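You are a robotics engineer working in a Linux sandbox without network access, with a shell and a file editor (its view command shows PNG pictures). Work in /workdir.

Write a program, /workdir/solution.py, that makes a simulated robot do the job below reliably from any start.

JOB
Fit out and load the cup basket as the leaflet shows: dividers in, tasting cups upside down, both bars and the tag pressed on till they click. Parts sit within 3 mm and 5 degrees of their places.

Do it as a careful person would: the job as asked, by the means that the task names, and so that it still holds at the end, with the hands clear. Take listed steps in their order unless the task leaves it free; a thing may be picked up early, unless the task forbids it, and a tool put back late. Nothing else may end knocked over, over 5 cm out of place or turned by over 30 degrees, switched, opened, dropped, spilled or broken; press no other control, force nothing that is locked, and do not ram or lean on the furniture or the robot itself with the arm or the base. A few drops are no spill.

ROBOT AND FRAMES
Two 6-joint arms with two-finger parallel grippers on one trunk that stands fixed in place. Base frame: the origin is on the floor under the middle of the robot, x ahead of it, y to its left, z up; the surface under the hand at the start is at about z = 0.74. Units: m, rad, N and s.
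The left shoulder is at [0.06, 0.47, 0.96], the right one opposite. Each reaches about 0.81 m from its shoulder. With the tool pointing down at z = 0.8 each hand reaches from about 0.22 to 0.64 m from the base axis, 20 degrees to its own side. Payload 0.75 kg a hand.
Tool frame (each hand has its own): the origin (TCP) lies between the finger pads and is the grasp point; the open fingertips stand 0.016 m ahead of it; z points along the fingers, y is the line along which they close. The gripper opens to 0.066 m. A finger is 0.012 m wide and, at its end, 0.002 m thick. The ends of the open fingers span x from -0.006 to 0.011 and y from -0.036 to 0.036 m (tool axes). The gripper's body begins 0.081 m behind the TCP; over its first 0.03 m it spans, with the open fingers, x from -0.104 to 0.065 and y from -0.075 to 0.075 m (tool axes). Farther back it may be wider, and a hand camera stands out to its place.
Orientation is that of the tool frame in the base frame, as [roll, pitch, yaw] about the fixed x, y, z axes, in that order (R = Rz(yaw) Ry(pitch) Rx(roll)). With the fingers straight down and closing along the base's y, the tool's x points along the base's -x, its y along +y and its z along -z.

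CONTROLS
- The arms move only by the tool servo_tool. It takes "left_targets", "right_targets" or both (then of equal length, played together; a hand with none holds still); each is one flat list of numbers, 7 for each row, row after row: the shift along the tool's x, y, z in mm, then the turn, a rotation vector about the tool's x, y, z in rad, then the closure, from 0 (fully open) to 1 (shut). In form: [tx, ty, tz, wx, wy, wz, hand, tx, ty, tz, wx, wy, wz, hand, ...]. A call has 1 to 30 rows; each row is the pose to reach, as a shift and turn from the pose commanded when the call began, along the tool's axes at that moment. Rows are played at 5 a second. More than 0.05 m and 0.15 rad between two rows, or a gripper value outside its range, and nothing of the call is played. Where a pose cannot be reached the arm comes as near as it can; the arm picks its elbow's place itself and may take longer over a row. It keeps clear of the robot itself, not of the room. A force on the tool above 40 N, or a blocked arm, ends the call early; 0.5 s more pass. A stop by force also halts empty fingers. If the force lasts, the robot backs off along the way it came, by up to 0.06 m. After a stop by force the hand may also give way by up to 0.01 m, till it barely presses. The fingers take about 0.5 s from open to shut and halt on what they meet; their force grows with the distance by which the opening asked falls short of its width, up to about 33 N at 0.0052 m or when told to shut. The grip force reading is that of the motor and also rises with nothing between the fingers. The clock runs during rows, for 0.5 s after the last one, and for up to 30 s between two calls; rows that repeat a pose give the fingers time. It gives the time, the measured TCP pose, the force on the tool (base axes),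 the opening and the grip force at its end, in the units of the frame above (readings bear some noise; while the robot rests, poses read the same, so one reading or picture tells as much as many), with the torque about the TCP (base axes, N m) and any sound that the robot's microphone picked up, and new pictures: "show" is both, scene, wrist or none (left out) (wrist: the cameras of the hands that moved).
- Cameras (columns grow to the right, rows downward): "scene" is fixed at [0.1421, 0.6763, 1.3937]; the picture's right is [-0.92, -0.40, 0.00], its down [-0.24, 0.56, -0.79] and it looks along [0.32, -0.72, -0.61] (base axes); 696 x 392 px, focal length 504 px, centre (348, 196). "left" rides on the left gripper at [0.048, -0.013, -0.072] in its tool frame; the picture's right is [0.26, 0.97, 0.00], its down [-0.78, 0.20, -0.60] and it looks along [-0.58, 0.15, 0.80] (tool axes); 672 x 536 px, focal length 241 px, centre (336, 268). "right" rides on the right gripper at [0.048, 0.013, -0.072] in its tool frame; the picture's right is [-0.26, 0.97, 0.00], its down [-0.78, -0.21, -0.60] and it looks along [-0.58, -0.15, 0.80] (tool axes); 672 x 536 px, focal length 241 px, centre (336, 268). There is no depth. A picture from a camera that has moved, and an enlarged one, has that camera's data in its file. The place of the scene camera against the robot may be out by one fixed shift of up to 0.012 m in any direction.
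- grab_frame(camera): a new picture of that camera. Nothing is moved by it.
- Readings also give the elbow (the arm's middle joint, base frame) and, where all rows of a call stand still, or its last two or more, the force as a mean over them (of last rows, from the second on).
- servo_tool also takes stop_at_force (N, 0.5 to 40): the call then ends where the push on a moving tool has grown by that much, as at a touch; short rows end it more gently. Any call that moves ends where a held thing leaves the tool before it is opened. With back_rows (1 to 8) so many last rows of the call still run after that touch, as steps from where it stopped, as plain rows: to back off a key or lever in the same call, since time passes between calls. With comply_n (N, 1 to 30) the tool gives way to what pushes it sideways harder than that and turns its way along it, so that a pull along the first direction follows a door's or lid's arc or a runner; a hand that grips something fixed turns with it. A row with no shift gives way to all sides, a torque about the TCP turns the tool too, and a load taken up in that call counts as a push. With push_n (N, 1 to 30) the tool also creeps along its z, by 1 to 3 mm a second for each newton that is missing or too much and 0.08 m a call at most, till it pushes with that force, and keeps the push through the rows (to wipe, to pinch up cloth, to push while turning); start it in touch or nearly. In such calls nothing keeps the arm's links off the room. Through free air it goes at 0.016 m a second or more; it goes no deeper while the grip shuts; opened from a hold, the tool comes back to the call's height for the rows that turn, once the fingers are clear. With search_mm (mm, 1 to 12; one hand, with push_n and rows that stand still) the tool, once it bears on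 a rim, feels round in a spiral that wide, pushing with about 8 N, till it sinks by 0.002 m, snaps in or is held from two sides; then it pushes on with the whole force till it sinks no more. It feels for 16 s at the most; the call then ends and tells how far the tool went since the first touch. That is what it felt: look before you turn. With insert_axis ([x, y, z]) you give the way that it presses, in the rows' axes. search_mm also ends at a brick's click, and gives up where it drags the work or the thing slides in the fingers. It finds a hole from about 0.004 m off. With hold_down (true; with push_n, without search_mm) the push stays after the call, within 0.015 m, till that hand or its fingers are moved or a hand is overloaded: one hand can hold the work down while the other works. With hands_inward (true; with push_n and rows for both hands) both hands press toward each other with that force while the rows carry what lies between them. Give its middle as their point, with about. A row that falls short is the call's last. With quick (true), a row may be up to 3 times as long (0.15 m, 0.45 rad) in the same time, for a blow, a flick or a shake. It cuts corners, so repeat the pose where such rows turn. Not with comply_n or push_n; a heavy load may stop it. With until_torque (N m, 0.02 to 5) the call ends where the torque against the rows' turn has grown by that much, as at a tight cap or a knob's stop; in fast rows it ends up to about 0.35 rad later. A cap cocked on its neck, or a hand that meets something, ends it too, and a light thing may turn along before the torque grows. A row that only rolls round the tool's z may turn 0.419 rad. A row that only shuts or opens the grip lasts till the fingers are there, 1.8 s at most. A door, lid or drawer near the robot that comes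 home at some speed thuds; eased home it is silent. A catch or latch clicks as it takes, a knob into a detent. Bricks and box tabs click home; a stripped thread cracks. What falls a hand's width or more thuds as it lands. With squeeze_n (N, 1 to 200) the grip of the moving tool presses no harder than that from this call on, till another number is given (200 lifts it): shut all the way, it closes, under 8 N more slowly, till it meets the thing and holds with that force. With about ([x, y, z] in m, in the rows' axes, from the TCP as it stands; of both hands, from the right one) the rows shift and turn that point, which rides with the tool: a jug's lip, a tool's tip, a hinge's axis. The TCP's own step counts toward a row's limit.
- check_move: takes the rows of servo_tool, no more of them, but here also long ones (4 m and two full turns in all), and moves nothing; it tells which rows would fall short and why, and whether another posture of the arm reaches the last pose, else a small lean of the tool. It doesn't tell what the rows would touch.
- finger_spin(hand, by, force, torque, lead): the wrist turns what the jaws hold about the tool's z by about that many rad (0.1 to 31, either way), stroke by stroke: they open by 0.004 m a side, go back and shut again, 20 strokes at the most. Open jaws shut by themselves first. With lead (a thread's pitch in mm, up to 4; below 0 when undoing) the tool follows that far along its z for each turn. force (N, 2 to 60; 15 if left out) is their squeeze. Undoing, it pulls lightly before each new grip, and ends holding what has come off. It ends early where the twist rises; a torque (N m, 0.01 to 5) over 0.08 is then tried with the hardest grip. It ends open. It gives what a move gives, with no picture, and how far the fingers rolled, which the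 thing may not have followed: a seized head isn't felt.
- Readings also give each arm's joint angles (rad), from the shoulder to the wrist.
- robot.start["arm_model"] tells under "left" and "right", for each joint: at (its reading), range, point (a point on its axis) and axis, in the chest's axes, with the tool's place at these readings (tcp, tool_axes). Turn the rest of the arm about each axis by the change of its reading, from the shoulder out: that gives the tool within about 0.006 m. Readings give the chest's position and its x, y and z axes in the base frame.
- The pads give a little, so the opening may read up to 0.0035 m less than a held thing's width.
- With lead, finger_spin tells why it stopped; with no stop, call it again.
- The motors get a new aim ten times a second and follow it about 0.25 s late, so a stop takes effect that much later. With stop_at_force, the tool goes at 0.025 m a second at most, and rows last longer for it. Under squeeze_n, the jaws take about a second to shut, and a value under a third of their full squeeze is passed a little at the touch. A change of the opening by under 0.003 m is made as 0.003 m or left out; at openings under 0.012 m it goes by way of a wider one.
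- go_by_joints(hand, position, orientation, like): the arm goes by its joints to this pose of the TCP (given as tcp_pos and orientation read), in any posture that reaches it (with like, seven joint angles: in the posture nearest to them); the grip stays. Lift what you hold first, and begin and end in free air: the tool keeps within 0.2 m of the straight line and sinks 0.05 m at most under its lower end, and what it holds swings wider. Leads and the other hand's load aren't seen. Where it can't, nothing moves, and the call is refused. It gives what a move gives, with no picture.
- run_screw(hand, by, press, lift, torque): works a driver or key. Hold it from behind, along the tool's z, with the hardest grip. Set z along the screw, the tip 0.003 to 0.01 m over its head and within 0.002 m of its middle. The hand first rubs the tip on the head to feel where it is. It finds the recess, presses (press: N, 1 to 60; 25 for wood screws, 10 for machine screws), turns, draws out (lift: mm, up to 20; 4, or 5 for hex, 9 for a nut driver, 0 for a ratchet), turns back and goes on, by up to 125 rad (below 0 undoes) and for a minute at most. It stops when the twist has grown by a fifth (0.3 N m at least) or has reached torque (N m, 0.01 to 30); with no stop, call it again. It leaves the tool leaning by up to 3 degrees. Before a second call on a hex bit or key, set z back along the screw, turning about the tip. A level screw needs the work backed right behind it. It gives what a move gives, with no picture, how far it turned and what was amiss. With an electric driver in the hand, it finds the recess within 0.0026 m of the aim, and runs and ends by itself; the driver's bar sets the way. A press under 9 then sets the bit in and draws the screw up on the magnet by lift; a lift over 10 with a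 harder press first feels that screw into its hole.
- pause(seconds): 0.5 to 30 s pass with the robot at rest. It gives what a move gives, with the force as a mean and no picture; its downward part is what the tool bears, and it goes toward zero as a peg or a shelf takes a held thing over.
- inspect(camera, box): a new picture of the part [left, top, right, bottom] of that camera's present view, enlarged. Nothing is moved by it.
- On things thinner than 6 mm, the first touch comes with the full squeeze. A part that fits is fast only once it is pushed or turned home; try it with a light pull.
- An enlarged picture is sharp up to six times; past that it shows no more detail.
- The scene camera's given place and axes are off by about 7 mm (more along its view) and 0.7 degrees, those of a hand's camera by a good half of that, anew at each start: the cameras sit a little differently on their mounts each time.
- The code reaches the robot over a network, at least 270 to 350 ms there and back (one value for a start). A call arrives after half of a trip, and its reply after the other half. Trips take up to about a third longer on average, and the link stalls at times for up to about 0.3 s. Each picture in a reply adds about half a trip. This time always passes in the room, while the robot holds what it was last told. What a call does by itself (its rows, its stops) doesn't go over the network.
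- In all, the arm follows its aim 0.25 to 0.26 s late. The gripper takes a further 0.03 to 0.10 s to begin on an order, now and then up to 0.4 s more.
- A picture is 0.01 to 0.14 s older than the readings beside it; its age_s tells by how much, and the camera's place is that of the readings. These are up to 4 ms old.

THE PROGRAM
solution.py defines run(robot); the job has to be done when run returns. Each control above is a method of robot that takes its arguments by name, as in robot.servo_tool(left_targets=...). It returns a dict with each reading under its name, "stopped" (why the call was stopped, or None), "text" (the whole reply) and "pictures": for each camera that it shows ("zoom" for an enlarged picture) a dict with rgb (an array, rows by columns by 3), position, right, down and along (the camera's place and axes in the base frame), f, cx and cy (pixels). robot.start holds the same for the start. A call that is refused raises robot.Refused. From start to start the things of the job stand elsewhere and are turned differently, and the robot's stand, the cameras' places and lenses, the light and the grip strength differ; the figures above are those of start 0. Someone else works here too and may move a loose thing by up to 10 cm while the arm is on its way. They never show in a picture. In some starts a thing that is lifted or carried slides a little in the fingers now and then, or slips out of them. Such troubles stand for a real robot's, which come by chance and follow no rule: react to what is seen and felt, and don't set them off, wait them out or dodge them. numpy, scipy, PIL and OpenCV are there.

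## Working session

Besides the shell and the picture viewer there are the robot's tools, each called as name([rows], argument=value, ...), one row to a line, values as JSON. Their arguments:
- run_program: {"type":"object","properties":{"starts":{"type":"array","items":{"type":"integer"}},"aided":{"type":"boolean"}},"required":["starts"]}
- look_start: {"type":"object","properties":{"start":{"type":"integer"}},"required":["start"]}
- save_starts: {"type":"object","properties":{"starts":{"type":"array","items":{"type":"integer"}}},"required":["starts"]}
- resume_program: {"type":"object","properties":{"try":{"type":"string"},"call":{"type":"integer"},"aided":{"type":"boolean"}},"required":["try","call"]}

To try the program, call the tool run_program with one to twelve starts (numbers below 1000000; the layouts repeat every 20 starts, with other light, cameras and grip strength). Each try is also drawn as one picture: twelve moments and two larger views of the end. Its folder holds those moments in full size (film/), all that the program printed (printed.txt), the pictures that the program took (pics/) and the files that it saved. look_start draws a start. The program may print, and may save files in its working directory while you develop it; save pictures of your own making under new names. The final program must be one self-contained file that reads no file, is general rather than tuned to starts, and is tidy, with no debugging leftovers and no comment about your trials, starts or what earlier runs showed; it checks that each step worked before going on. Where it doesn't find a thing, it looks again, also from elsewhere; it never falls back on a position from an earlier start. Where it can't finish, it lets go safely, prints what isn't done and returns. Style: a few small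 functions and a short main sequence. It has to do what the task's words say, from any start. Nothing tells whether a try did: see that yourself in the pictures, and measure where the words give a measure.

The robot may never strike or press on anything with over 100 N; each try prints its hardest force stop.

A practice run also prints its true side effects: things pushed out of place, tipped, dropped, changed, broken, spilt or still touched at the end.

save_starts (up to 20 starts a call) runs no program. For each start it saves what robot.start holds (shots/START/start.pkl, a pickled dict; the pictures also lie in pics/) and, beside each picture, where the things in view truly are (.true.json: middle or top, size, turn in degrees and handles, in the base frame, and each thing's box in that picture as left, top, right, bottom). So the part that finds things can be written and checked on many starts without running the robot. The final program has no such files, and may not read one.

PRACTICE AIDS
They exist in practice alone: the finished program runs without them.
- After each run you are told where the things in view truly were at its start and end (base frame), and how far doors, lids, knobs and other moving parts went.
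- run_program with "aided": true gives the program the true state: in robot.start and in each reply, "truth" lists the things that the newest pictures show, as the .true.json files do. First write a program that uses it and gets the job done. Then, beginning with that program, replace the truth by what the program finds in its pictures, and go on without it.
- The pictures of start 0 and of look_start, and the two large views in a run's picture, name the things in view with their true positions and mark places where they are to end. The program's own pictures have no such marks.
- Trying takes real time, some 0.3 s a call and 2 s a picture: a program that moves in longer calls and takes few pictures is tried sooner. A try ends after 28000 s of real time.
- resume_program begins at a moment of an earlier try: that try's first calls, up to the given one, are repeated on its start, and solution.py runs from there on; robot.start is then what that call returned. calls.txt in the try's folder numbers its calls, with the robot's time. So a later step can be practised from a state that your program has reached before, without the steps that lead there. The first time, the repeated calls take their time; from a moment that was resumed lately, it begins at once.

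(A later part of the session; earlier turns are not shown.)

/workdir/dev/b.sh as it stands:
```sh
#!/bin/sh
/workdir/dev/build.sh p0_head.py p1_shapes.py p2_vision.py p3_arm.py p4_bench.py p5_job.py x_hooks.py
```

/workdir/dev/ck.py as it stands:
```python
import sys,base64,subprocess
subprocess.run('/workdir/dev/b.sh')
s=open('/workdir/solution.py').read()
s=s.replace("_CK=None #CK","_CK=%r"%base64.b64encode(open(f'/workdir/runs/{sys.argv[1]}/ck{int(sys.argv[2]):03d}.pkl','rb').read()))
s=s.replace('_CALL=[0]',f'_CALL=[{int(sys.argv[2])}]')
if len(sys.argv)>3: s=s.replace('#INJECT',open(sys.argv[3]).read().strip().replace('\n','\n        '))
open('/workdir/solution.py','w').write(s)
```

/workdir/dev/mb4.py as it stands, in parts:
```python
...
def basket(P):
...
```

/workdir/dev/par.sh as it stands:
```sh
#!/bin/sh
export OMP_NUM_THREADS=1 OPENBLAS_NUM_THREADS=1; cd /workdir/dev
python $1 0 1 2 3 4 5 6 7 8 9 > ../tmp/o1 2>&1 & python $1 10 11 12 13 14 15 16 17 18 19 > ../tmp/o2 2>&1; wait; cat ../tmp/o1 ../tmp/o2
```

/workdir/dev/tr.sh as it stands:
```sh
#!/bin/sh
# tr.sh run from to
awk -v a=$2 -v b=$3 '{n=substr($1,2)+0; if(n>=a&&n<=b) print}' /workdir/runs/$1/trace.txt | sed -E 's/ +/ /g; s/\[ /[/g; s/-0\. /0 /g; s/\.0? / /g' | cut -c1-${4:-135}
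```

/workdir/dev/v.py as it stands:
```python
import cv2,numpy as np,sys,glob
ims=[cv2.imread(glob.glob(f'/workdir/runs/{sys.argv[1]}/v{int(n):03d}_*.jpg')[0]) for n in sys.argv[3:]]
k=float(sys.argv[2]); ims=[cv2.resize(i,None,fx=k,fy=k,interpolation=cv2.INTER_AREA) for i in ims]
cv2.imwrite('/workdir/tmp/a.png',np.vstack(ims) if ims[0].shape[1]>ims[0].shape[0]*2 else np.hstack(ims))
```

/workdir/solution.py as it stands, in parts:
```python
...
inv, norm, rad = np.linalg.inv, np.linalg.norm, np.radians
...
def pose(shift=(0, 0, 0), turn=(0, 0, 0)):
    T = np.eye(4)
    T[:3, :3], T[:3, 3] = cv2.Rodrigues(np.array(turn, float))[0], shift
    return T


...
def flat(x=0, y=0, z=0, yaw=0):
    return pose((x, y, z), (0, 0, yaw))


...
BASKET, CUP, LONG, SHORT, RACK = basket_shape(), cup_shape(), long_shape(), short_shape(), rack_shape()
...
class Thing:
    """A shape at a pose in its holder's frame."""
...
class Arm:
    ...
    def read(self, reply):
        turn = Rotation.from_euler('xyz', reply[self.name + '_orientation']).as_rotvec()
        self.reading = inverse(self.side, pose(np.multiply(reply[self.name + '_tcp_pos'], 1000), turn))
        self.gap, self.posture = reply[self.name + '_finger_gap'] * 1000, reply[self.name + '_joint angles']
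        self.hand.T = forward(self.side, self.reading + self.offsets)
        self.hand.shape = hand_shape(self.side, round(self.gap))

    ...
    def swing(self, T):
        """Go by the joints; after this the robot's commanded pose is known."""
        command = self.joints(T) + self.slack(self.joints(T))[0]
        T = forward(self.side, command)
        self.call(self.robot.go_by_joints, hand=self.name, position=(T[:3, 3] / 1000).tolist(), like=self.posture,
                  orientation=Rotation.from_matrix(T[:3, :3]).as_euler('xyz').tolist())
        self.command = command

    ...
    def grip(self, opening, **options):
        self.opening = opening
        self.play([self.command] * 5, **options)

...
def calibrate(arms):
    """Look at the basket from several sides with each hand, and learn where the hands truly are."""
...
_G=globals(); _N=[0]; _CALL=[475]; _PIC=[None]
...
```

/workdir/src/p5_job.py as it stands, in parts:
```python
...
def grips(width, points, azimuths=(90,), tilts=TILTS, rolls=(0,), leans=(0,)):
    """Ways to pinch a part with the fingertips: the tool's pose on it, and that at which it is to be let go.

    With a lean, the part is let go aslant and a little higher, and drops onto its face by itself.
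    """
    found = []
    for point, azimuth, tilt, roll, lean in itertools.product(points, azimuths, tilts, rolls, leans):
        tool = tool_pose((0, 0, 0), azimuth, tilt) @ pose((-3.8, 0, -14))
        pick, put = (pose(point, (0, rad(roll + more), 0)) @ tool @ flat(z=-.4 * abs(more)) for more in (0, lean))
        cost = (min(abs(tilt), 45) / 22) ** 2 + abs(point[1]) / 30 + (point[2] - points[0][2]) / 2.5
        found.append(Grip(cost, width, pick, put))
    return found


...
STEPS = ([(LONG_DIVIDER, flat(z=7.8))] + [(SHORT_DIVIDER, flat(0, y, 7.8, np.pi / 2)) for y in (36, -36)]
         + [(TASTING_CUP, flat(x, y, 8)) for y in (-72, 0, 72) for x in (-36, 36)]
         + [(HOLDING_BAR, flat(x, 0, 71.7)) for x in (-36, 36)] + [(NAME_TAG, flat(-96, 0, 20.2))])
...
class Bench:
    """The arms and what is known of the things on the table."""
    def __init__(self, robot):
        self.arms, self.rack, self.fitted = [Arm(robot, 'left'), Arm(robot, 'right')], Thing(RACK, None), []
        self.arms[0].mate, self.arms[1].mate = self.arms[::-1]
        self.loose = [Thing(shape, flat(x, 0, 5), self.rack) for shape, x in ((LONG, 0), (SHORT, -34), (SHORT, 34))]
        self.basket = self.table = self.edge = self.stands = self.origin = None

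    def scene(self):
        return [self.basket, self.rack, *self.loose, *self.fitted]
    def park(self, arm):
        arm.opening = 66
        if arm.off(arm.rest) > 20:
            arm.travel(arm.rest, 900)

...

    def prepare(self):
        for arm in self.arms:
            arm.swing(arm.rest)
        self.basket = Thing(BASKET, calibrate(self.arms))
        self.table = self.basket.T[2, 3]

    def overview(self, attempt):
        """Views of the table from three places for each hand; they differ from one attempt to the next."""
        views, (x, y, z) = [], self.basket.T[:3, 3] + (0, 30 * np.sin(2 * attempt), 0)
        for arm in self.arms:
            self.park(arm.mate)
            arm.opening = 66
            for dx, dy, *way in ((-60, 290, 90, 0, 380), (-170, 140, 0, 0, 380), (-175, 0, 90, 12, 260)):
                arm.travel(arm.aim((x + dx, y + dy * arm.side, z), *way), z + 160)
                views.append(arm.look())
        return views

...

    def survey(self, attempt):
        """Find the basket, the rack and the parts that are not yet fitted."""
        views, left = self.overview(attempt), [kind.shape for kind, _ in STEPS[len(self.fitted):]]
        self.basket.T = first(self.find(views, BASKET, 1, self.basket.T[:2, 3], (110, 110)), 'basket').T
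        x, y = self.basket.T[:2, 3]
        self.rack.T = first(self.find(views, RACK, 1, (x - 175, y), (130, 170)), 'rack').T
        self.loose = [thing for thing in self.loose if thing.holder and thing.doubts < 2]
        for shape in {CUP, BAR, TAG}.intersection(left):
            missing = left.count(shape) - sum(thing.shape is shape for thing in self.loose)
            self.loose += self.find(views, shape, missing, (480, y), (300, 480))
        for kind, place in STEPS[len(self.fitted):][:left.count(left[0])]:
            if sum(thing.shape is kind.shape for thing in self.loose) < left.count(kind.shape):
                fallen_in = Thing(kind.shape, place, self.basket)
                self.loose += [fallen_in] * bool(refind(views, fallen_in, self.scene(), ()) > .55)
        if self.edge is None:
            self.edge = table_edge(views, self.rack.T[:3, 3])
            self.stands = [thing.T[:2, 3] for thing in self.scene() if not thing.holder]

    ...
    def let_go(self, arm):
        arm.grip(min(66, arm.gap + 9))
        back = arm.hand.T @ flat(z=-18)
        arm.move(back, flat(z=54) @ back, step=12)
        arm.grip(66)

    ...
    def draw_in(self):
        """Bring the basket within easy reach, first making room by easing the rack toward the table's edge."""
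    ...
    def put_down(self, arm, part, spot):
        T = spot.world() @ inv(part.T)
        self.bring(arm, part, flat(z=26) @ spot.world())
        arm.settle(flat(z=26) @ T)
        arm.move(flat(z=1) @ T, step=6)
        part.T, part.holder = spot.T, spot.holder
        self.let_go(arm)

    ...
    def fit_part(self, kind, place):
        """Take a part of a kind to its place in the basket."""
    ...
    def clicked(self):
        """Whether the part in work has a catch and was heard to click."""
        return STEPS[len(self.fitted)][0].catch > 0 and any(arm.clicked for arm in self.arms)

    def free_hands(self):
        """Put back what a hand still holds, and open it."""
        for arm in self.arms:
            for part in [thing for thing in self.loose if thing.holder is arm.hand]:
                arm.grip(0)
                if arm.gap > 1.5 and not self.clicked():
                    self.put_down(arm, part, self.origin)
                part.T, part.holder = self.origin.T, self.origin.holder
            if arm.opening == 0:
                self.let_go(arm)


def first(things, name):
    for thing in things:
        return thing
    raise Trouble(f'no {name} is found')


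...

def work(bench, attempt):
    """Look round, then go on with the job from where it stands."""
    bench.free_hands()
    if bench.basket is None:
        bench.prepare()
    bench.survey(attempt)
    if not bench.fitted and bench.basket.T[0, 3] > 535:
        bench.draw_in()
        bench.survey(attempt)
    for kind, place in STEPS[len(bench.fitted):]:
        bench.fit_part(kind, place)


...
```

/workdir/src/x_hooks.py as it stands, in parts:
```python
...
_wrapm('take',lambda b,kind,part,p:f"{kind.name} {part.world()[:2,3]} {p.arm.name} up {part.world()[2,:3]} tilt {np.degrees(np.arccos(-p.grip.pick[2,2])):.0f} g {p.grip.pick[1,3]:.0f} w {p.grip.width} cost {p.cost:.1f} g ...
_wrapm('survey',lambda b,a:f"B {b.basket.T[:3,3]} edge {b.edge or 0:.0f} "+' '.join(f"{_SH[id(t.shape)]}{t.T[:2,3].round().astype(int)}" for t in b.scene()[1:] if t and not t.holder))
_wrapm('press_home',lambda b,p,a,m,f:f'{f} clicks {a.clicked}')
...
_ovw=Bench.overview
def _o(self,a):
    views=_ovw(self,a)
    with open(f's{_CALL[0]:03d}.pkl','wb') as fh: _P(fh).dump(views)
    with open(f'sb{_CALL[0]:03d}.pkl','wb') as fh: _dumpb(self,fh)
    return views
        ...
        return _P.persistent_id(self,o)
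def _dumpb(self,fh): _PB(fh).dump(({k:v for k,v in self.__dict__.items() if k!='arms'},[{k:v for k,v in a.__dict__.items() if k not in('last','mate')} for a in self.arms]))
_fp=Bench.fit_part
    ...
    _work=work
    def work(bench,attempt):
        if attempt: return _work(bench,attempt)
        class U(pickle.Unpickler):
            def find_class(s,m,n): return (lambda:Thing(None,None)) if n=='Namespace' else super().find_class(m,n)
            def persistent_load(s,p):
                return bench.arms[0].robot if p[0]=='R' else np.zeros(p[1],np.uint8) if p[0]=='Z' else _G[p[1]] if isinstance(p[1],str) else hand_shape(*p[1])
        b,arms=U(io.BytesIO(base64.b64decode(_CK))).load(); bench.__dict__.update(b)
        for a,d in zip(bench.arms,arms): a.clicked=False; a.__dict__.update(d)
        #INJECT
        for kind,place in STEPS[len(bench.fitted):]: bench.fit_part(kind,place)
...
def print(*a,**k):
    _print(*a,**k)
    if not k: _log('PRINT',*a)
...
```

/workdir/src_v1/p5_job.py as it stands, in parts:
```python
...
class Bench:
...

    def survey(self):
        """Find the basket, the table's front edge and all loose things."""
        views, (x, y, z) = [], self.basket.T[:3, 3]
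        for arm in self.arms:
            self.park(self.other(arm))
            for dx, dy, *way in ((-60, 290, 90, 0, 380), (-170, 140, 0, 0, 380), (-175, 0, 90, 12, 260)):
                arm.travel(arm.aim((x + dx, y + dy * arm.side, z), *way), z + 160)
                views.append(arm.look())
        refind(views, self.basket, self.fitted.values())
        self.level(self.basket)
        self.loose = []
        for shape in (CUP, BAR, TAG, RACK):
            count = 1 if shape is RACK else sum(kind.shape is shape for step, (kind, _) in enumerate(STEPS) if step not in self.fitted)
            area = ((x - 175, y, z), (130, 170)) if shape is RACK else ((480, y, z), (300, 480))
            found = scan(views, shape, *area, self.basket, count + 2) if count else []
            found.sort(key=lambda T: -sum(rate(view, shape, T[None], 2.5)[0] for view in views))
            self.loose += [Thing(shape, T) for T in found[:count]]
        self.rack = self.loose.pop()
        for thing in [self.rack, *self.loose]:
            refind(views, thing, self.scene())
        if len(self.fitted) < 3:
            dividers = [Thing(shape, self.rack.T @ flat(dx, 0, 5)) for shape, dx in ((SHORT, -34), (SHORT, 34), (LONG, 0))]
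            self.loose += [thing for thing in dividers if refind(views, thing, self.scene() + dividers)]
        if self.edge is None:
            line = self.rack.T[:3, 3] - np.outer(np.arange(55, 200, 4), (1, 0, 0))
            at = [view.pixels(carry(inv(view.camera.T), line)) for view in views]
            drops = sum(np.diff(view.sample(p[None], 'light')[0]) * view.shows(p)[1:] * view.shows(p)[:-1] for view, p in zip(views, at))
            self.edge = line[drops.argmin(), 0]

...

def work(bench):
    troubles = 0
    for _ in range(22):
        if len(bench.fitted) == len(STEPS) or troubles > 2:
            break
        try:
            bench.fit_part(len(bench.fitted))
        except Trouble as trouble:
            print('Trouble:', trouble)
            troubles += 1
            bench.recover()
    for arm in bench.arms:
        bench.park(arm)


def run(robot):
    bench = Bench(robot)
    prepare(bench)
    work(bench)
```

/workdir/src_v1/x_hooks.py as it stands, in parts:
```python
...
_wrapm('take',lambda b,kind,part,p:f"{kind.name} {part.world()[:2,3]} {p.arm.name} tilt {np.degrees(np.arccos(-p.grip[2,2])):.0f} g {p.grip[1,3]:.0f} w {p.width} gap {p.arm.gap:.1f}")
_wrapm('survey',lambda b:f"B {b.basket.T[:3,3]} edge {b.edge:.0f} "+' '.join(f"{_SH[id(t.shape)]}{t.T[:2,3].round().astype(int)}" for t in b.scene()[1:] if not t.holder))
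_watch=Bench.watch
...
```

View /workdir/tmp/a.png

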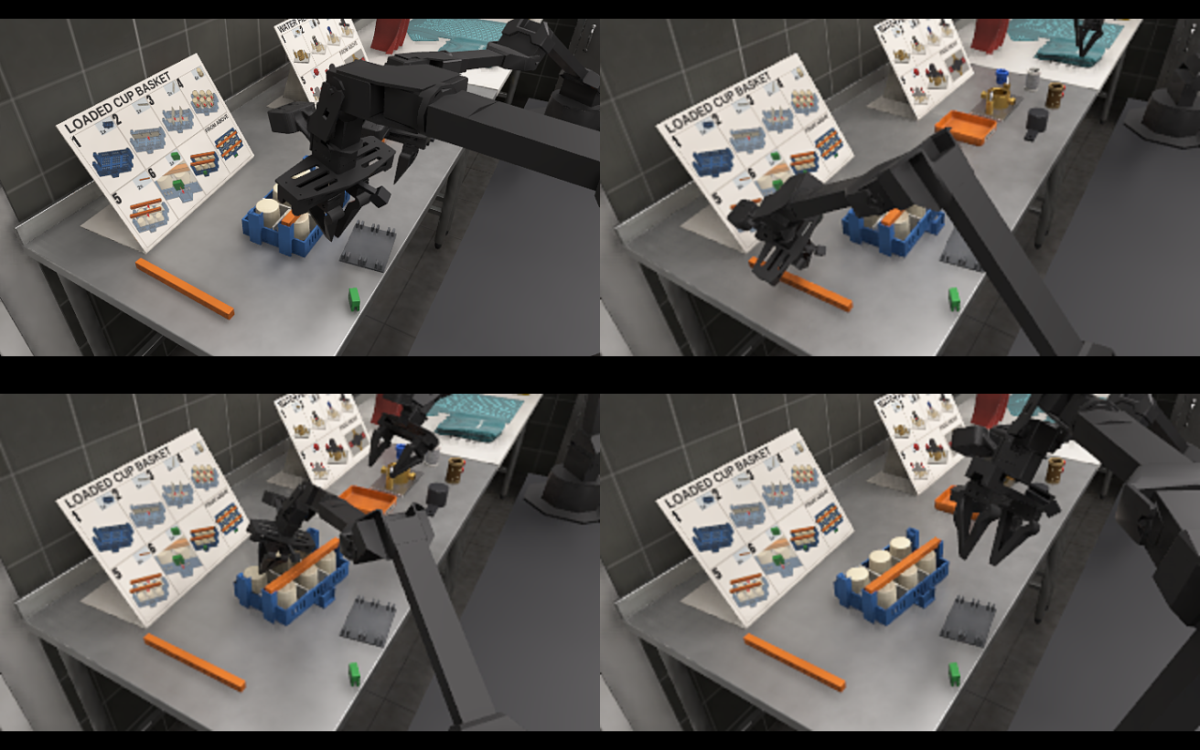

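```bash
cd /workdir; cat > tmp/inj2.py <<'E'
_ro=rolled
_G['rolled']=lambda T,a:_ro(T,-a)
_G['STEPS']=STEPS[:11]
E
python dev/ck.py 029_start61 385 tmp/inj2.py
```

```text
(no output)
```

resume_program(try="029_start61", call=385)

```text
start 61: the program ran to its end; ended at 1184 s after 149 calls; force stops 0; side effects: none; picture: runs/034_start61/film.png
truly, at the start (base frame, m): 
truly, at the end (base frame, m): long divider middle [0.528, 0.09, 0.769], turned -88.0 degrees; short divider middle [0.53, 0.053, 0.769], turned 2.0 degrees; short divider middle [0.527, 0.125, 0.769], turned 2.0 degrees; tasting cup middle [0.561, 0.163, 0.779], turned 48.0 degrees; tasting cup middle [0.49, 0.16, 0.779], turned 162.0 degrees; tasting cup middle [0.565, 0.091, 0.779], turned 80.0 degrees; tasting cup middle [0.491, 0.088, 0.779], turned 137.0 degrees; tasting cup middle [0.566, 0.02, 0.779], turned 100.0 degrees; tasting cup middle [0.495, 0.017, 0.779], turned 114.0 degrees; hold-down bar middle [0.492, 0.088, 0.82], turned -88.0 degrees; hold-down bar middle [0.564, 0.091, 0.82], turned -88.0 degrees; colour tag middle [0.312, 0.254, 0.754], turned 126.0 degrees; filter cover middle [0.39, -0.47, 0.767], turned -86.0 degrees; clogged mesh sleeve middle [0.39, -0.64, 0.776], turned 90.0 degrees; orange scrap tray middle [0.56, -0.34, 0.755], turned -90.0 degrees; filter body middle [0.54, -0.54, 0.781], turned -90.0 degrees
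Trouble: the bar is not seated
Done.
cpu 16
```

```bash
cd /workdir; dev/tr.sh 034_start61 380 720 150 | grep -v align
```

```text
[385] STEP 10 cpu 0
[388] refind 54 54 [0 -5.5 0 0 0 0.3]
[390] refind 52 52 [0.6 1.1 0 0 0 0.1]
[397] take bar [610.3 392.7] left up [1 0 0.] tilt 22 g -38 w 18 cost 4.6 gap 65.8
[399] refind 100 100 [0 2.7 0 0.1 0 0 ]
[401] refind 100 100 [0 -1.1 -0.4 0 0 0 ]
[404] take bar [608.8 393.1] left up [1 0 0.] tilt 90 g 4 w 16 cost 11.3 gap 14.8
[411] put_down [582 330.5 740.4]
[413] refind 91 91 [-20.9 0.1 0 0 0 0.5]
[415] refind 99 99 [-0.4 -0.7 0 0 0 0.1]
[418] take bar [581.4 351.8] left up [0 0 1.] tilt 22 g -38 w 18 cost 4.7 gap 16.8
[422] miss [-1 2.3 24.4 0.3 -0.2 0.1] held BAR
[427] miss [-0.3 0.5 3.9 0.2 -0.3 0 ] held BAR
[432] miss [-0.3 0.1 0.1 0.1 -0.3 0.1] FREE BAR
[440] press_home 22 clicks False
[442] miss [-0.9 -0.1 0.6 0.2 -0.3 0.1] FREE BAR
[451] press_home 27 clicks False
[453] miss [-0.7 0.6 0.5 0.1 -0.3 0 ] FREE BAR
[460] press_home 31 clicks False
[460] PRINT Trouble: the bar is not seated
[474] survey B [529.3 85.4 740.4] edge 294 RACK[351 99]
[474] STEP 10 cpu 7
[477] refind 99 99 [-0.8 -0.6 0 0 0 0.2]
[479] refind 96 96 [1 0.5 0 0 0 -0.1]
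[481] take bar [564.6 87.4] left up [0 0 -1.] tilt 168 g -79 w 18 cost 16.2 gap 16.8
[491] put_down [494.4 268.4 749.4]
[493] refind 92 92 [0 -0.8 -21.7 0 0 0 ]
[495] refind 68 68 [0 -0.3 -1.1 0 0 0 ]
[497] take bar [493.3 291.3] left up [-1 0 0.] tilt 90 g 1 w 16 cost 12 gap 14.8
[504] put_down [494.4 260.4 740.4]
[506] refind 91 91 [-20.5 -0.3 0 0 0 0.1]
[508] refind 91 91 [0 -1.5 0 0 0 -0.1]
[510] take bar [492.6 281 ] left up [0 0 1.] tilt 22 g -38 w 18 cost 4.9 gap 16.8
[514] miss [-1.2 -1.7 25.8 0.2 -0.2 -0.2] held BAR
[520] miss [0.9 0.7 1.9 0 -0.1 0.2] held BAR
[525] miss [-0.2 0 1.5 0.1 -0.1 0.2] FREE BAR
[530] stop: None heard: snap [2.4, -1.9, 5.4]
[532] press_home 22 clicks True
[534] PRINT Done.
[534] PRINT cpu 16
```

```bash
cd /workdir; python - <<'E'
s=open('src/p5_job.py').read()
s=s.replace('''        pick, put = (pose(point, (0, rad(roll + more), 0)) @ tool @ flat(z=-.4 * abs(more)) for more in (0, lean))
''','''        lift = abs(lean) / 4 * pose(turn=rad((0, roll + 2 * lean, 0)))[:3, 2]
        pick, put = pose(point, rad((0, roll, 0))) @ tool, pose(point + lift, rad((0, roll + lean, 0))) @ tool
''')
s=s.replace('''    def prepare(self):
        for arm in self.arms:
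            arm.swing(arm.rest)
        self.basket = Thing(BASKET, calibrate(self.arms))
        self.table = self.basket.T[2, 3]

''','')
a=s.index('    def free_hands('); b=s.index('def first(')
s=s[:a]+'''    def withdraw(self):
        """Put back what a hand still holds, open it, and take both hands clear."""
        for arm in self.arms:
            for part in [thing for thing in self.loose if thing.holder is arm.hand]:
                arm.grip(0)
                if arm.gap > 1.5 and not self.clicked():
                    self.put_down(arm, part, self.origin)
                part.T, part.holder = self.origin.T, self.origin.holder
            if arm.opening == 0:
                self.let_go(arm)
            if arm.command is not None:
                self.park(arm)
            arm.swing(arm.rest)


'''+s[b:]
a=s.index('def work(')
s=s[:a]+'''def work(bench):
    """Look round, then go on with the job from where it stands."""
    bench.withdraw()
    if bench.basket is None:
        bench.basket = Thing(BASKET, calibrate(bench.arms))
        bench.table = bench.basket.T[2, 3]
    bench.survey()
    if not bench.fitted and bench.basket.T[0, 3] > 535:
        bench.draw_in()
        bench.survey()
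    for kind, place in STEPS[len(bench.fitted):]:
        bench.fit_part(kind, place)


def persist(step, bench, tries):
    """Take a step anew till it goes through without trouble."""
    for _ in range(tries):
        try:
            return step(bench)
        except (Trouble, ValueError) as trouble:
            print('Trouble:', trouble)


def run(robot):
    bench = Bench(robot)
    persist(work, bench, 12)
    persist(Bench.withdraw, bench, 3)
    left = [kind.name for kind, _ in STEPS[len(bench.fitted):]]
    print('Not done: ' + ', '.join(left) if left else 'Done.')
'''
s=s.replace('''    def overview(self, attempt):
        """Views of the table from three places for each hand; they differ from one attempt to the next."""
        views, (x, y, z) = [], self.basket.T[:3, 3] + (0, 30 * np.sin(2 * attempt), 0)
''','''    def overview(self):
        """Views of the table from three places for each hand; they differ from one time to the next."""
        views, (x, y, z) = [], self.basket.T[:3, 3] + (0, next(self.sidesteps), 0)
''').replace("def survey(self, attempt):","def survey(self):").replace("self.overview(attempt)","self.overview()")
s=s.replace('''self.stands = self.origin = None
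''','''self.stands = self.origin = None
        self.sidesteps = itertools.cycle((0, 0, 28, -22, -8, 30, -16))
''')
open('src/p5_job.py','w').write(s)
s=open('src/x_hooks.py').read()
s=s.replace("lambda b,a:f\"B {b.basket","lambda b:f\"B {b.basket").replace("def _o(self,a):\n    views=_ovw(self,a)","def _o(self):\n    views=_ovw(self)")
s=s.replace("if k!='arms'}","if k not in('arms','sidesteps')}")
s=s.replace("def work(bench,attempt):\n        if attempt: return _work(bench,attempt)","_AT=[0]\n    def work(bench):\n        _AT[0]+=1\n        if _AT[0]>1: return _work(bench)")
open('src/x_hooks.py','w').write(s)
E
dev/b.sh; grep -n "attempt" solution.py; K=b dev/par.sh t11.py | cut -c1-100 | grep -c "no bar"
```

```text
0
```

run_program(starts=[64,65,66,67,68,69,70,71,72,73,74,75])

```text
start 64: the program ran to its end; ended at 916 s after 437 calls; force stops 0; side effects: none; picture: runs/035_start64/film.png
truly, at the start (base frame, m): 
truly, at the end (base frame, m): long divider middle [0.515, 0.02, 0.769], turned -90.0 degrees; short divider middle [0.514, -0.016, 0.769], turned 180.0 degrees; short divider middle [0.515, 0.055, 0.769], turned 0.0 degrees; tasting cup middle [0.552, 0.092, 0.779], turned -14.0 degrees; tasting cup middle [0.479, 0.092, 0.779], turned 58.0 degrees; tasting cup middle [0.55, 0.021, 0.779], turned 36.0 degrees; tasting cup middle [0.478, 0.021, 0.779], turned 167.0 degrees; tasting cup middle [0.551, -0.053, 0.779], turned 157.0 degrees; tasting cup middle [0.478, -0.052, 0.779], turned 134.0 degrees; hold-down bar middle [0.479, 0.02, 0.82], turned -90.0 degrees; hold-down bar middle [0.551, 0.02, 0.82], turned -90.0 degrees; colour tag middle [0.419, 0.02, 0.774], turned 90.0 degrees; filter cover middle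 [0.34, -0.57, 0.767], turned -86.0 degrees; orange scrap tray middle [0.51, -0.44, 0.755], turned -90.0 degrees; filter body middle [0.49, -0.64, 0.781], turned -90.0 degrees; clogged mesh sleeve middle [0.34, -0.74, 0.776], turned 90.0 degrees
Trouble: the cup is no longer where it was
Done.
cpu 59

start 65: the program ran to its end; ended at 890 s after 404 calls; force stops 0; side effects: none; picture: runs/035_start65/film.png
truly, at the start (base frame, m): 
truly, at the end (base frame, m): long divider middle [0.515, 0.02, 0.769], turned -90.0 degrees; short divider middle [0.515, -0.016, 0.769], turned 180.0 degrees; short divider middle [0.515, 0.056, 0.769], turned 0.0 degrees; tasting cup middle [0.552, 0.092, 0.779], turned 126.0 degrees; tasting cup middle [0.478, 0.091, 0.779], turned 157.0 degrees; tasting cup middle [0.551, 0.021, 0.779], turned 67.0 degrees; tasting cup middle [0.478, 0.02, 0.779], turned 133.0 degrees; tasting cup middle [0.552, -0.052, 0.779], turned 150.0 degrees; tasting cup middle [0.479, -0.053, 0.779], turned 98.0 degrees; hold-down bar middle [0.479, 0.02, 0.82], turned -90.0 degrees; hold-down bar middle [0.551, 0.02, 0.82], turned -90.0 degrees; colour tag middle [0.419, 0.02, 0.774], turned 90.0 degrees; filter cover middle [0.34, -0.57, 0.767], turned -86.0 degrees; orange scrap tray middle [0.51, -0.44, 0.755], turned -90.0 degrees; filter body middle [0.49, -0.64, 0.781], turned -90.0 degrees; clogged mesh sleeve middle [0.34, -0.74, 0.776], turned 90.0 degrees
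Trouble: the cup is no longer where it was
Done.
cpu 51

start 66: the program ran to its end; ended at 1014 s after 475 calls; force stops 0; side effects: none; picture: runs/035_start66/film.png
truly, at the start (base frame, m): 
truly, at the end (base frame, m): long divider middle [0.536, 0.044, 0.769], turned -90.0 degrees; short divider middle [0.535, 0.008, 0.769], turned 0.0 degrees; short divider middle [0.535, 0.08, 0.769], turned 0.0 degrees; tasting cup middle [0.571, 0.117, 0.779], turned 75.0 degrees; tasting cup middle [0.499, 0.117, 0.779], turned 83.0 degrees; tasting cup middle [0.571, 0.045, 0.779], turned 75.0 degrees; tasting cup middle [0.499, 0.044, 0.779], turned 101.0 degrees; tasting cup middle [0.572, -0.028, 0.779], turned 72.0 degrees; tasting cup middle [0.499, -0.027, 0.779], turned 152.0 degrees; hold-down bar middle [0.499, 0.044, 0.82], turned 90.0 degrees; hold-down bar middle [0.571, 0.044, 0.82], turned -90.0 degrees; colour tag middle [0.439, 0.044, 0.774], turned -90.0 degrees; filter cover middle [0.39, -0.57, 0.767], turned -86.0 degrees; orange scrap tray middle [0.57, -0.441, 0.755], turned -93.0 degrees; divider stand middle [0.368, 0.049, 0.749], turned -88.0 degrees; filter body middle [0.54, -0.64, 0.781], turned -90.0 degrees
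Done.
cpu 70

start 67: the program ran to its end; ended at 908 s after 418 calls; force stops 0; side effects: none; picture: runs/035_start67/film.png
truly, at the start (base frame, m): 
truly, at the end (base frame, m): long divider middle [0.515, -0.03, 0.769], turned -90.0 degrees; short divider middle [0.515, -0.066, 0.769], turned -180.0 degrees; short divider middle [0.515, 0.006, 0.769], turned 0.0 degrees; tasting cup middle [0.551, 0.042, 0.779], turned 87.0 degrees; tasting cup middle [0.479, 0.042, 0.779], turned 49.0 degrees; tasting cup middle [0.551, -0.03, 0.779], turned 129.0 degrees; tasting cup middle [0.48, -0.03, 0.779], turned 77.0 degrees; tasting cup middle [0.552, -0.102, 0.779], turned 140.0 degrees; tasting cup middle [0.478, -0.1, 0.779], turned 17.0 degrees; hold-down bar middle [0.479, -0.03, 0.82], turned -90.0 degrees; hold-down bar middle [0.551, -0.03, 0.82], turned -90.0 degrees; colour tag middle [0.419, -0.03, 0.774], turned -90.0 degrees; filter cover middle [0.34, -0.62, 0.767], turned -86.0 degrees; orange scrap tray middle [0.51, -0.49, 0.755], turned -90.0 degrees
Trouble: the cup is no longer where it was
Done.
cpu 56

start 68: the program ran to its end; ended at 929 s after 443 calls; force stops 0; side effects: none; picture: runs/035_start68/film.png
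truly, at the start (base frame, m): 
truly, at the end (base frame, m): long divider middle [0.532, 0.035, 0.769], turned -89.0 degrees; short divider middle [0.533, -0.001, 0.769], turned 1.0 degrees; short divider middle [0.531, 0.071, 0.769], turned 1.0 degrees; tasting cup middle [0.566, 0.109, 0.779], turned 95.0 degrees; tasting cup middle [0.494, 0.107, 0.779], turned 106.0 degrees; tasting cup middle [0.567, 0.036, 0.779], turned 91.0 degrees; tasting cup middle [0.569, -0.036, 0.779], turned 72.0 degrees; tasting cup middle [0.494, 0.035, 0.779], turned 143.0 degrees; tasting cup middle [0.497, -0.037, 0.779], turned 133.0 degrees; hold-down bar middle [0.495, 0.035, 0.82], turned 91.0 degrees; hold-down bar middle [0.567, 0.036, 0.82], turned -89.0 degrees; colour tag middle [0.435, 0.034, 0.774], turned 91.0 degrees; filter cover middle [0.39, -0.57, 0.767], turned -86.0 degrees; orange scrap tray middle [0.56, -0.44, 0.755], turned -90.0 degrees; filter body middle [0.54, -0.64, 0.781], turned -90.0 degrees; clogged mesh sleeve middle [0.39, -0.74, 0.776], turned 90.0 degrees
Done.
cpu 58

start 69: the program ran to its end; ended at 1358 s after 648 calls; force stops 0; side effects: none; picture: runs/035_start69/film.png
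truly, at the start (base frame, m): 
truly, at the end (base frame, m): long divider middle [0.514, 0.071, 0.769], turned -90.0 degrees; short divider middle [0.514, 0.035, 0.769], turned 0.0 degrees; short divider middle [0.513, 0.107, 0.769], turned 0.0 degrees; tasting cup middle [0.549, 0.143, 0.779], turned 46.0 degrees; tasting cup middle [0.477, 0.141, 0.779], turned -72.0 degrees; tasting cup middle [0.551, 0.07, 0.779], turned 56.0 degrees; tasting cup middle [0.477, 0.07, 0.779], turned 60.0 degrees; tasting cup middle [0.549, -0.002, 0.779], turned 128.0 degrees; tasting cup middle [0.478, -0.001, 0.779], turned 125.0 degrees; hold-down bar middle [0.478, 0.071, 0.82], turned 90.0 degrees; hold-down bar middle [0.55, 0.071, 0.82], turned -90.0 degrees; colour tag middle [0.418, 0.07, 0.774], turned -91.0 degrees; filter cover middle [0.34, -0.52, 0.767], turned -86.0 degrees; orange scrap tray middle [0.51, -0.39, 0.755], turned -90.0 degrees; filter body middle [0.49, -0.59, 0.781], turned -90.0 degrees; divider stand middle [0.321, 0.108, 0.749], turned -79.0 degrees
Trouble: the cup is no longer where it was
Trouble: the cup is beside its place
Trouble: the cup is beside its place
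Trouble: the cup is beside its place
Done.
cpu 92

start 70: the program ran to its end; ended at 1026 s after 488 calls; force stops 0; side effects: none; picture: runs/035_start70/film.png
truly, at the start (base frame, m): 
truly, at the end (base frame, m): long divider middle [0.566, 0.036, 0.769], turned -90.0 degrees; short divider middle [0.566, 0.0, 0.769], turned 0.0 degrees; short divider middle [0.566, 0.072, 0.769], turned 0.0 degrees; tasting cup middle [0.602, 0.108, 0.779], turned -13.0 degrees; tasting cup middle [0.53, 0.108, 0.779], turned 36.0 degrees; tasting cup middle [0.602, 0.036, 0.779], turned 90.0 degrees; tasting cup middle [0.528, 0.035, 0.779], turned 131.0 degrees; tasting cup middle [0.602, -0.035, 0.779], turned 96.0 degrees; tasting cup middle [0.53, -0.037, 0.779], turned 149.0 degrees; hold-down bar middle [0.529, 0.036, 0.82], turned 90.0 degrees; hold-down bar middle [0.601, 0.036, 0.82], turned -90.0 degrees; colour tag middle [0.469, 0.036, 0.774], turned 90.0 degrees; filter cover middle [0.44, -0.57, 0.767], turned -86.0 degrees; orange scrap tray middle [0.609, -0.441, 0.755], turned -90.0 degrees; divider stand middle [0.401, 0.05, 0.749], turned -92.0 degrees
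Done.
cpu 70

start 71: the program ran to its end; ended at 910 s after 415 calls; force stops 0; side effects: none; picture: runs/035_start71/film.png
truly, at the start (base frame, m): 
truly, at the end (base frame, m): long divider middle [0.518, 0.044, 0.769], turned -89.0 degrees; short divider middle [0.519, 0.008, 0.769], turned 1.0 degrees; short divider middle [0.517, 0.08, 0.769], turned 1.0 degrees; tasting cup middle [0.553, 0.117, 0.779], turned 66.0 degrees; tasting cup middle [0.48, 0.115, 0.779], turned -165.0 degrees; tasting cup middle [0.553, 0.045, 0.779], turned 69.0 degrees; tasting cup middle [0.481, 0.043, 0.779], turned 76.0 degrees; tasting cup middle [0.556, -0.027, 0.779], turned 103.0 degrees; tasting cup middle [0.483, -0.029, 0.779], turned 105.0 degrees; hold-down bar middle [0.482, 0.043, 0.82], turned 91.0 degrees; hold-down bar middle [0.554, 0.045, 0.82], turned -89.0 degrees; colour tag middle [0.422, 0.042, 0.774], turned 91.0 degrees; filter cover middle [0.39, -0.57, 0.767], turned -86.0 degrees; orange scrap tray middle [0.56, -0.44, 0.755], turned -90.0 degrees; filter body middle [0.54, -0.64, 0.781], turned -90.0 degrees
Done.
cpu 55

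start 72: the program ran to its end; ended at 880 s after 323 calls; force stops 0; side effects: none; picture: runs/035_start72/film.png
truly, at the start (base frame, m): 
truly, at the end (base frame, m): 
Trouble: the short divider is beside its place
Trouble: the short divider is no longer where it was
Trouble: the short divider is no longer where it was
Trouble: the short divider is beside its place
Trouble: the short divider is no longer where it was
Trouble: the short divider is no longer where it was
Trouble: no short divider within reach is found
Trouble: no short divider within reach is found
Trouble: no short divider within reach is found
Trouble: no short divider within reach is found
Trouble: no short divider within reach is found
Trouble: no short divider within reach is found
Not done: short divider, short divider, cup, cup, cup, cup, cup, cup, bar, bar, tag
cpu 85

start 73: the program ran to its end; ended at 951 s after 441 calls; force stops 0; side effects: none; picture: runs/035_start73/film.png
truly, at the start (base frame, m): 
truly, at the end (base frame, m): long divider middle [0.513, 0.058, 0.769], turned -88.0 degrees; short divider middle [0.515, 0.022, 0.769], turned 2.0 degrees; short divider middle [0.511, 0.094, 0.769], turned 2.0 degrees; tasting cup middle [0.547, 0.131, 0.779], turned 45.0 degrees; tasting cup middle [0.475, 0.127, 0.779], turned -176.0 degrees; tasting cup middle [0.549, 0.059, 0.779], turned 53.0 degrees; tasting cup middle [0.476, 0.056, 0.779], turned 170.0 degrees; tasting cup middle [0.552, -0.012, 0.779], turned 115.0 degrees; tasting cup middle [0.48, -0.015, 0.779], turned 149.0 degrees; hold-down bar middle [0.477, 0.057, 0.82], turned -88.0 degrees; hold-down bar middle [0.549, 0.06, 0.82], turned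 -88.0 degrees; colour tag middle [0.417, 0.055, 0.774], turned 92.0 degrees; filter cover middle [0.39, -0.52, 0.767], turned -86.0 degrees; orange scrap tray middle [0.56, -0.39, 0.755], turned -90.0 degrees; clogged mesh sleeve middle [0.39, -0.69, 0.776], turned 90.0 degrees; divider stand middle [0.341, 0.075, 0.749], turned -89.0 degrees
Trouble: the cup is no longer where it was
Done.
cpu 65

start 74: the program ran to its end; ended at 851 s after 395 calls; force stops 0; side effects: none; picture: runs/035_start74/film.png
truly, at the start (base frame, m): 
truly, at the end (base frame, m): long divider middle [0.515, 0.02, 0.769], turned -90.0 degrees; short divider middle [0.515, -0.016, 0.769], turned -180.0 degrees; short divider middle [0.515, 0.056, 0.769], turned 0.0 degrees; tasting cup middle [0.551, 0.093, 0.779], turned 62.0 degrees; tasting cup middle [0.479, 0.092, 0.779], turned 56.0 degrees; tasting cup middle [0.552, 0.021, 0.779], turned 69.0 degrees; tasting cup middle [0.478, 0.019, 0.779], turned 137.0 degrees; tasting cup middle [0.55, -0.052, 0.779], turned 110.0 degrees; tasting cup middle [0.479, -0.052, 0.779], turned 126.0 degrees; hold-down bar middle [0.479, 0.02, 0.82], turned 90.0 degrees; hold-down bar middle [0.551, 0.02, 0.82], turned -90.0 degrees; colour tag middle [0.419, 0.02, 0.774], turned 90.0 degrees; filter cover middle [0.34, -0.57, 0.767], turned -86.0 degrees; orange scrap tray middle [0.51, -0.44, 0.755], turned -90.0 degrees; filter body middle [0.49, -0.64, 0.781], turned -90.0 degrees; clogged mesh sleeve middle [0.34, -0.74, 0.776], turned 90.0 degrees
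Done.
cpu 55

start 75: the program ran to its end; ended at 953 s after 437 calls; force stops 0; side effects: none; picture: runs/035_start75/film.png
truly, at the start (base frame, m): 
truly, at the end (base frame, m): long divider middle [0.547, 0.066, 0.769], turned -89.0 degrees; short divider middle [0.547, 0.03, 0.769], turned 1.0 degrees; short divider middle [0.546, 0.102, 0.769], turned 1.0 degrees; tasting cup middle [0.58, 0.139, 0.779], turned 75.0 degrees; tasting cup middle [0.509, 0.137, 0.779], turned 162.0 degrees; tasting cup middle [0.583, 0.067, 0.779], turned 75.0 degrees; tasting cup middle [0.512, -0.007, 0.779], turned 115.0 degrees; tasting cup middle [0.51, 0.066, 0.779], turned 112.0 degrees; tasting cup middle [0.584, -0.006, 0.779], turned 149.0 degrees; hold-down bar middle [0.51, 0.065, 0.82], turned -89.0 degrees; hold-down bar middle [0.582, 0.067, 0.82], turned 91.0 degrees; colour tag middle [0.45, 0.064, 0.774], turned 90.0 degrees; filter cover middle [0.44, -0.52, 0.767], turned -86.0 degrees; orange scrap tray middle [0.61, -0.39, 0.755], turned -90.0 degrees; clogged mesh sleeve middle [0.44, -0.69, 0.776], turned 90.0 degrees; filter body middle [0.59, -0.59, 0.781], turned -90.0 degrees
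Done.
cpu 62
```

```bash
cd /workdir; rm -rf src_v3; cp -r src src_v3; dev/tr.sh 035_start72 0 260 150
```

```text
[37] survey B [512.7 18 739.7] edge 242 RACK[341 23] CUP[470 -174] CUP[350 182] CUP[351 -162] CUP[546 -168] CUP[472 194] CUP[556 208] BAR[482 291] BAR
[37] STEP 0 cpu 13
[40] refind 75 75 [1.7 -0.4 0 0 0 0.2]
[42] refind 75 75 [0.7 0.6 0 0 0 -0.1]
[44] take long divider [343.9 23.4] left up [0 0 1.] tilt 16 g -66 w 4 cost 3.6 gap 3.0
[48] align 75 92 [1 0.8 0.4 0 0 0 ] [0 1.2 1.6 0.5 0 0 ]
[48] miss [-1.5 0.9 50.9 -0.1 0.1 0.1] held LONG
[56] align 77 92 [-0.1 0.1 -0.1 0 0 0 ] [0 0 0.1 0.1 0 0 ]
[56] miss [-0.5 0.8 30.1 0.2 0.2 0 ] held LONG
[59] align 77 88 [0.1 0.5 -0.3 0.1 -0.1 0 ] [0 0 0 0 0 -0.]
[59] miss [0.5 -0.1 0.8 0 0 0.1] held LONG
[64] align 76 75 [-0.4 -0.7 0.5 -0.1 0.2 0 ] [0.1 0.2 -0.1 -0.1 0 -0.1]
[64] miss [0.4 -0.3 0.7 0.1 0 0 ] FREE LONG
[64] STEP 1 cpu 16
[67] refind 87 87 [0.8 -0.2 0 0 0 -0.3]
[69] refind 92 92 [0.4 0.1 0 0 0 0 ]
[71] take short divider [376.6 25 ] left up [0 0 1.] tilt 16 g -30 w 4 cost 2.2 gap 3.0
[75] align 59 60 [0 -0.1 0.4 -0.1 -0.1 -0.1] [1.1 0.5 1.3 0.1 0 -0.9]
[75] miss [-0.4 -2 56.6 -0.1 0.1 -0.8] held SHORT
[83] align 64 64 [0 0.2 0.1 0 0 0 ] [0.1 -0.1 0.4 0 0 -0.2]
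[83] miss [-0.2 -0.4 34.1 0.2 0.1 -0.2] held SHORT
[86] align 66 55 [1.2 -0.9 -0.1 0.1 0.1 0.2] [-0.9 3.7 5.2 10 0 0.4]
[86] miss [2.8 -0.7 20.9 -0.1 -10.5 0 ] held SHORT
[89] align 75 65 [1.6 -1.3 -0.3 -0.1 -0.1 0.4] [-0.5 3.3 6.1 10.2 0 0.5]
[89] miss [3 -0.6 20.7 -0.2 -10.4 0 ] held SHORT
[92] align 67 58 [-0.5 -0.4 0.4 0 0.1 0 ] [0.2 2.7 5.1 8 0 0 ]
[92] miss [2.8 -0.3 21.1 -2.1 -10.3 -0.1] held SHORT
[97] align 40 29 [0.1 0.2 -0.1 0 -0.1 0 ] [-5.1 -0.3 3.6 -5.6 0 2.6]
[97] miss [1.9 4.8 24.4 -2.3 -4.7 2.3] FREE SHORT
[97] PRINT Trouble: the short divider is beside its place
[114] survey B [515.3 15.8 739.7] edge 242 RACK[341 23] CUP[472 -175] CUP[350 181] CUP[352 -162] CUP[471 194] CUP[547 -167] CUP[556 208] BAR[482 291] 
[114] STEP 1 cpu 28
[117] refind 28 28 [-0.3 1.1 0 0 0 -0.7]
[117] take short divider [516.5 56.6] left up [0 0.1 1 ] tilt 22 g -22 w 4 cost 2.7 gap 65.6
[117] PRINT Trouble: the short divider is no longer where it was
[133] survey B [515.8 16 739.7] edge 242 RACK[341 23] CUP[352 -162] CUP[472 -175] CUP[350 182] CUP[472 194] CUP[547 -168] CUP[556 208] BAR[483 292] BA
[133] STEP 1 cpu 32
[136] refind 28 28 [-0.3 0.9 0 0 0 -1 ]
[136] take short divider [516.9 56.9] left up [0 0.1 1 ] tilt 22 g -22 w 4 cost 2.7 gap 65.6
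[136] PRINT Trouble: the short divider is no longer where it was
[152] survey B [515.5 15.9 739.7] edge 242 RACK[341 24] CUP[472 -174] CUP[350 182] CUP[352 -162] CUP[472 193] CUP[546 -167] CUP[556 208] BAR[482 291] 
[152] STEP 1 cpu 38
[155] refind 89 89 [0.4 -0.8 0 0 0 0 ]
[157] refind 96 96 [0.3 -0.2 0 0 0 -0.1]
[159] take short divider [307.7 21.3] left up [0 0 1.] tilt 22 g -22 w 4 cost 2.2 gap 3.0
[163] align 59 56 [0.2 0.3 0.2 0 -0.1 -0.2] [0.9 -1 1.4 -0.2 0 -1 ]
[163] miss [-0.8 -3.2 59.8 -0.4 0.1 -0.6] held SHORT
[171] align 55 54 [-0.4 0.7 0.2 0 0.1 -0.2] [-0.2 -0.1 0 0 0 0.6]
[171] miss [-0.8 -2.6 38.2 -0.3 0 0.8] held SHORT
[174] align 42 37 [1.1 -0.2 -0.6 0 0 -0.2] [-2.5 0.2 0.4 4.4 0 4.7]
[174] miss [-0.9 -9.9 20.8 -2 -5.5 5.3] held SHORT
[177] align 68 63 [0 -0.2 0.2 0 -0.1 -0.1] [-2.2 1.9 1 1.5 -0.1 7.4]
[177] miss [0 -10.1 20.5 -1.7 -2.4 7.8] held SHORT
[180] align 43 38 [0 0.1 0.1 0 0 0 ] [3.1 3.7 5.4 6.3 0 0.6]
[180] miss [2.6 -16.1 25.7 -2.2 -7.2 2.2] held SHORT
[185] align 48 48 [-0.7 1.3 0.3 0.1 -0.1 -0.3] [-0.4 0.2 -2.5 0.1 0 0.5]
[185] miss [3.1 -15.8 23.2 -2.2 -7.4 2.7] FREE SHORT
[185] PRINT Trouble: the short divider is beside its place
[202] survey B [515.9 18.3 739.7] edge 242 RACK[340 24] CUP[472 -174] CUP[350 182] CUP[352 -161] CUP[472 194] CUP[547 -167] CUP[556 209] BAR[482 291] 
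[202] STEP 1 cpu 51
[205] refind 23 23 [-0.4 -0.8 0 0 0 1.3]
[205] take short divider [518.9 38.5] left up [0 0.1 1 ] tilt 22 g -22 w 4 cost 2.7 gap 65.9
[205] PRINT Trouble: the short divider is no longer where it was
[221] survey B [515.8 17.7 739.7] edge 242 RACK[340 23] CUP[349 182] CUP[352 -163] CUP[472 -176] CUP[471 194] CUP[547 -169] CUP[556 208] BAR[482 291] 
[221] STEP 1 cpu 56
[224] refind 25 25 [-2.1 -5 0 0 0 7.1]
[224] take short divider [518.8 37.9] left up [0 0.1 1 ] tilt 22 g -22 w 4 cost 2.7 gap 65.9
[224] PRINT Trouble: the short divider is no longer where it was
[240] survey B [515.6 18.8 739.7] edge 242 RACK[340 25] CUP[470 -173] CUP[351 182] CUP[351 -160] CUP[472 194] CUP[547 -167] CUP[556 209] BAR[482 291] 
[240] STEP 1 cpu 60
[240] PRINT Trouble: no short divider within reach is found
[256] survey B [515.6 17.8 739.7] edge 242 RACK[340 23] CUP[472 -175] CUP[350 181] CUP[352 -162] CUP[472 194] CUP[547 -168] CUP[556 208] BAR[482 291] 
[256] STEP 1 cpu 65
[256] PRINT Trouble: no short divider within reach is found
```

```bash
cd /workdir; grep -E "^(7[6-9]|8[0-9]|9[0-6]) " runs/035_start72/log.txt | cut -c1-130; python dev/v.py 035_start72 1 83 86
```

```text
76 servo_tool left [] rows 5 tcp [479.8  42.7 836.1] F [-2.2, 3.3, -0.4] gap 0.003 33.1 stopped None 
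77 servo_tool left [] rows 4 tcp [481.6  41.  840.3] F [-1.3, 2.5, -1.2] gap 0.003 33.1 stopped None 
78 servo_tool left [] rows 4 tcp [481.2  41.6 839.6] F [-0.9, 0.8, -0.5] gap 0.003 32.8 stopped None 
79 servo_tool left [] rows 4 tcp [480.8  43.7 834.1] F [-0.1, 1.2, -0.6] gap 0.003 33.0 stopped None 
80 servo_tool left [] rows 4 tcp [482.   40.5 838. ] F [0.6, -0.6, -1.7] gap 0.003 32.5 stopped None 
81 servo_tool left [] rows 7 tcp [481.4  41.8 824.5] F [-2.3, 1.7, -1.4] gap 0.003 33.2 stopped None 
84 servo_tool left [] rows 11 tcp [480.9  39.  805.7] F [-10.0, 9.2, 16.4] gap 0.003 32.7 stopped None 
87 servo_tool left [] rows 13 tcp [486.7  42.1 801.3] F [-8.1, 8.9, 11.1] gap 0.003 33.0 stopped None 
90 servo_tool left [] rows 13 tcp [488.4  45.7 797.6] F [9.2, -8.3, 6.6] gap 0.003 33.5 stopped None 
93 servo_tool left [] rows 5 tcp [484.4  49.9 791.3] F [0.2, -0.6, 2.4] gap 0.0124 0.3 stopped None 
94 servo_tool left [] rows 10 tcp [477.9  56.5 857.2] F [-1.8, 0.7, -0.7] gap 0.0122 0.0 stopped None 
95 servo_tool left [] rows 5 tcp [478.   56.5 857.8] F [0.7, 0.2, -0.4] gap 0.0656 0.1 stopped None 
```

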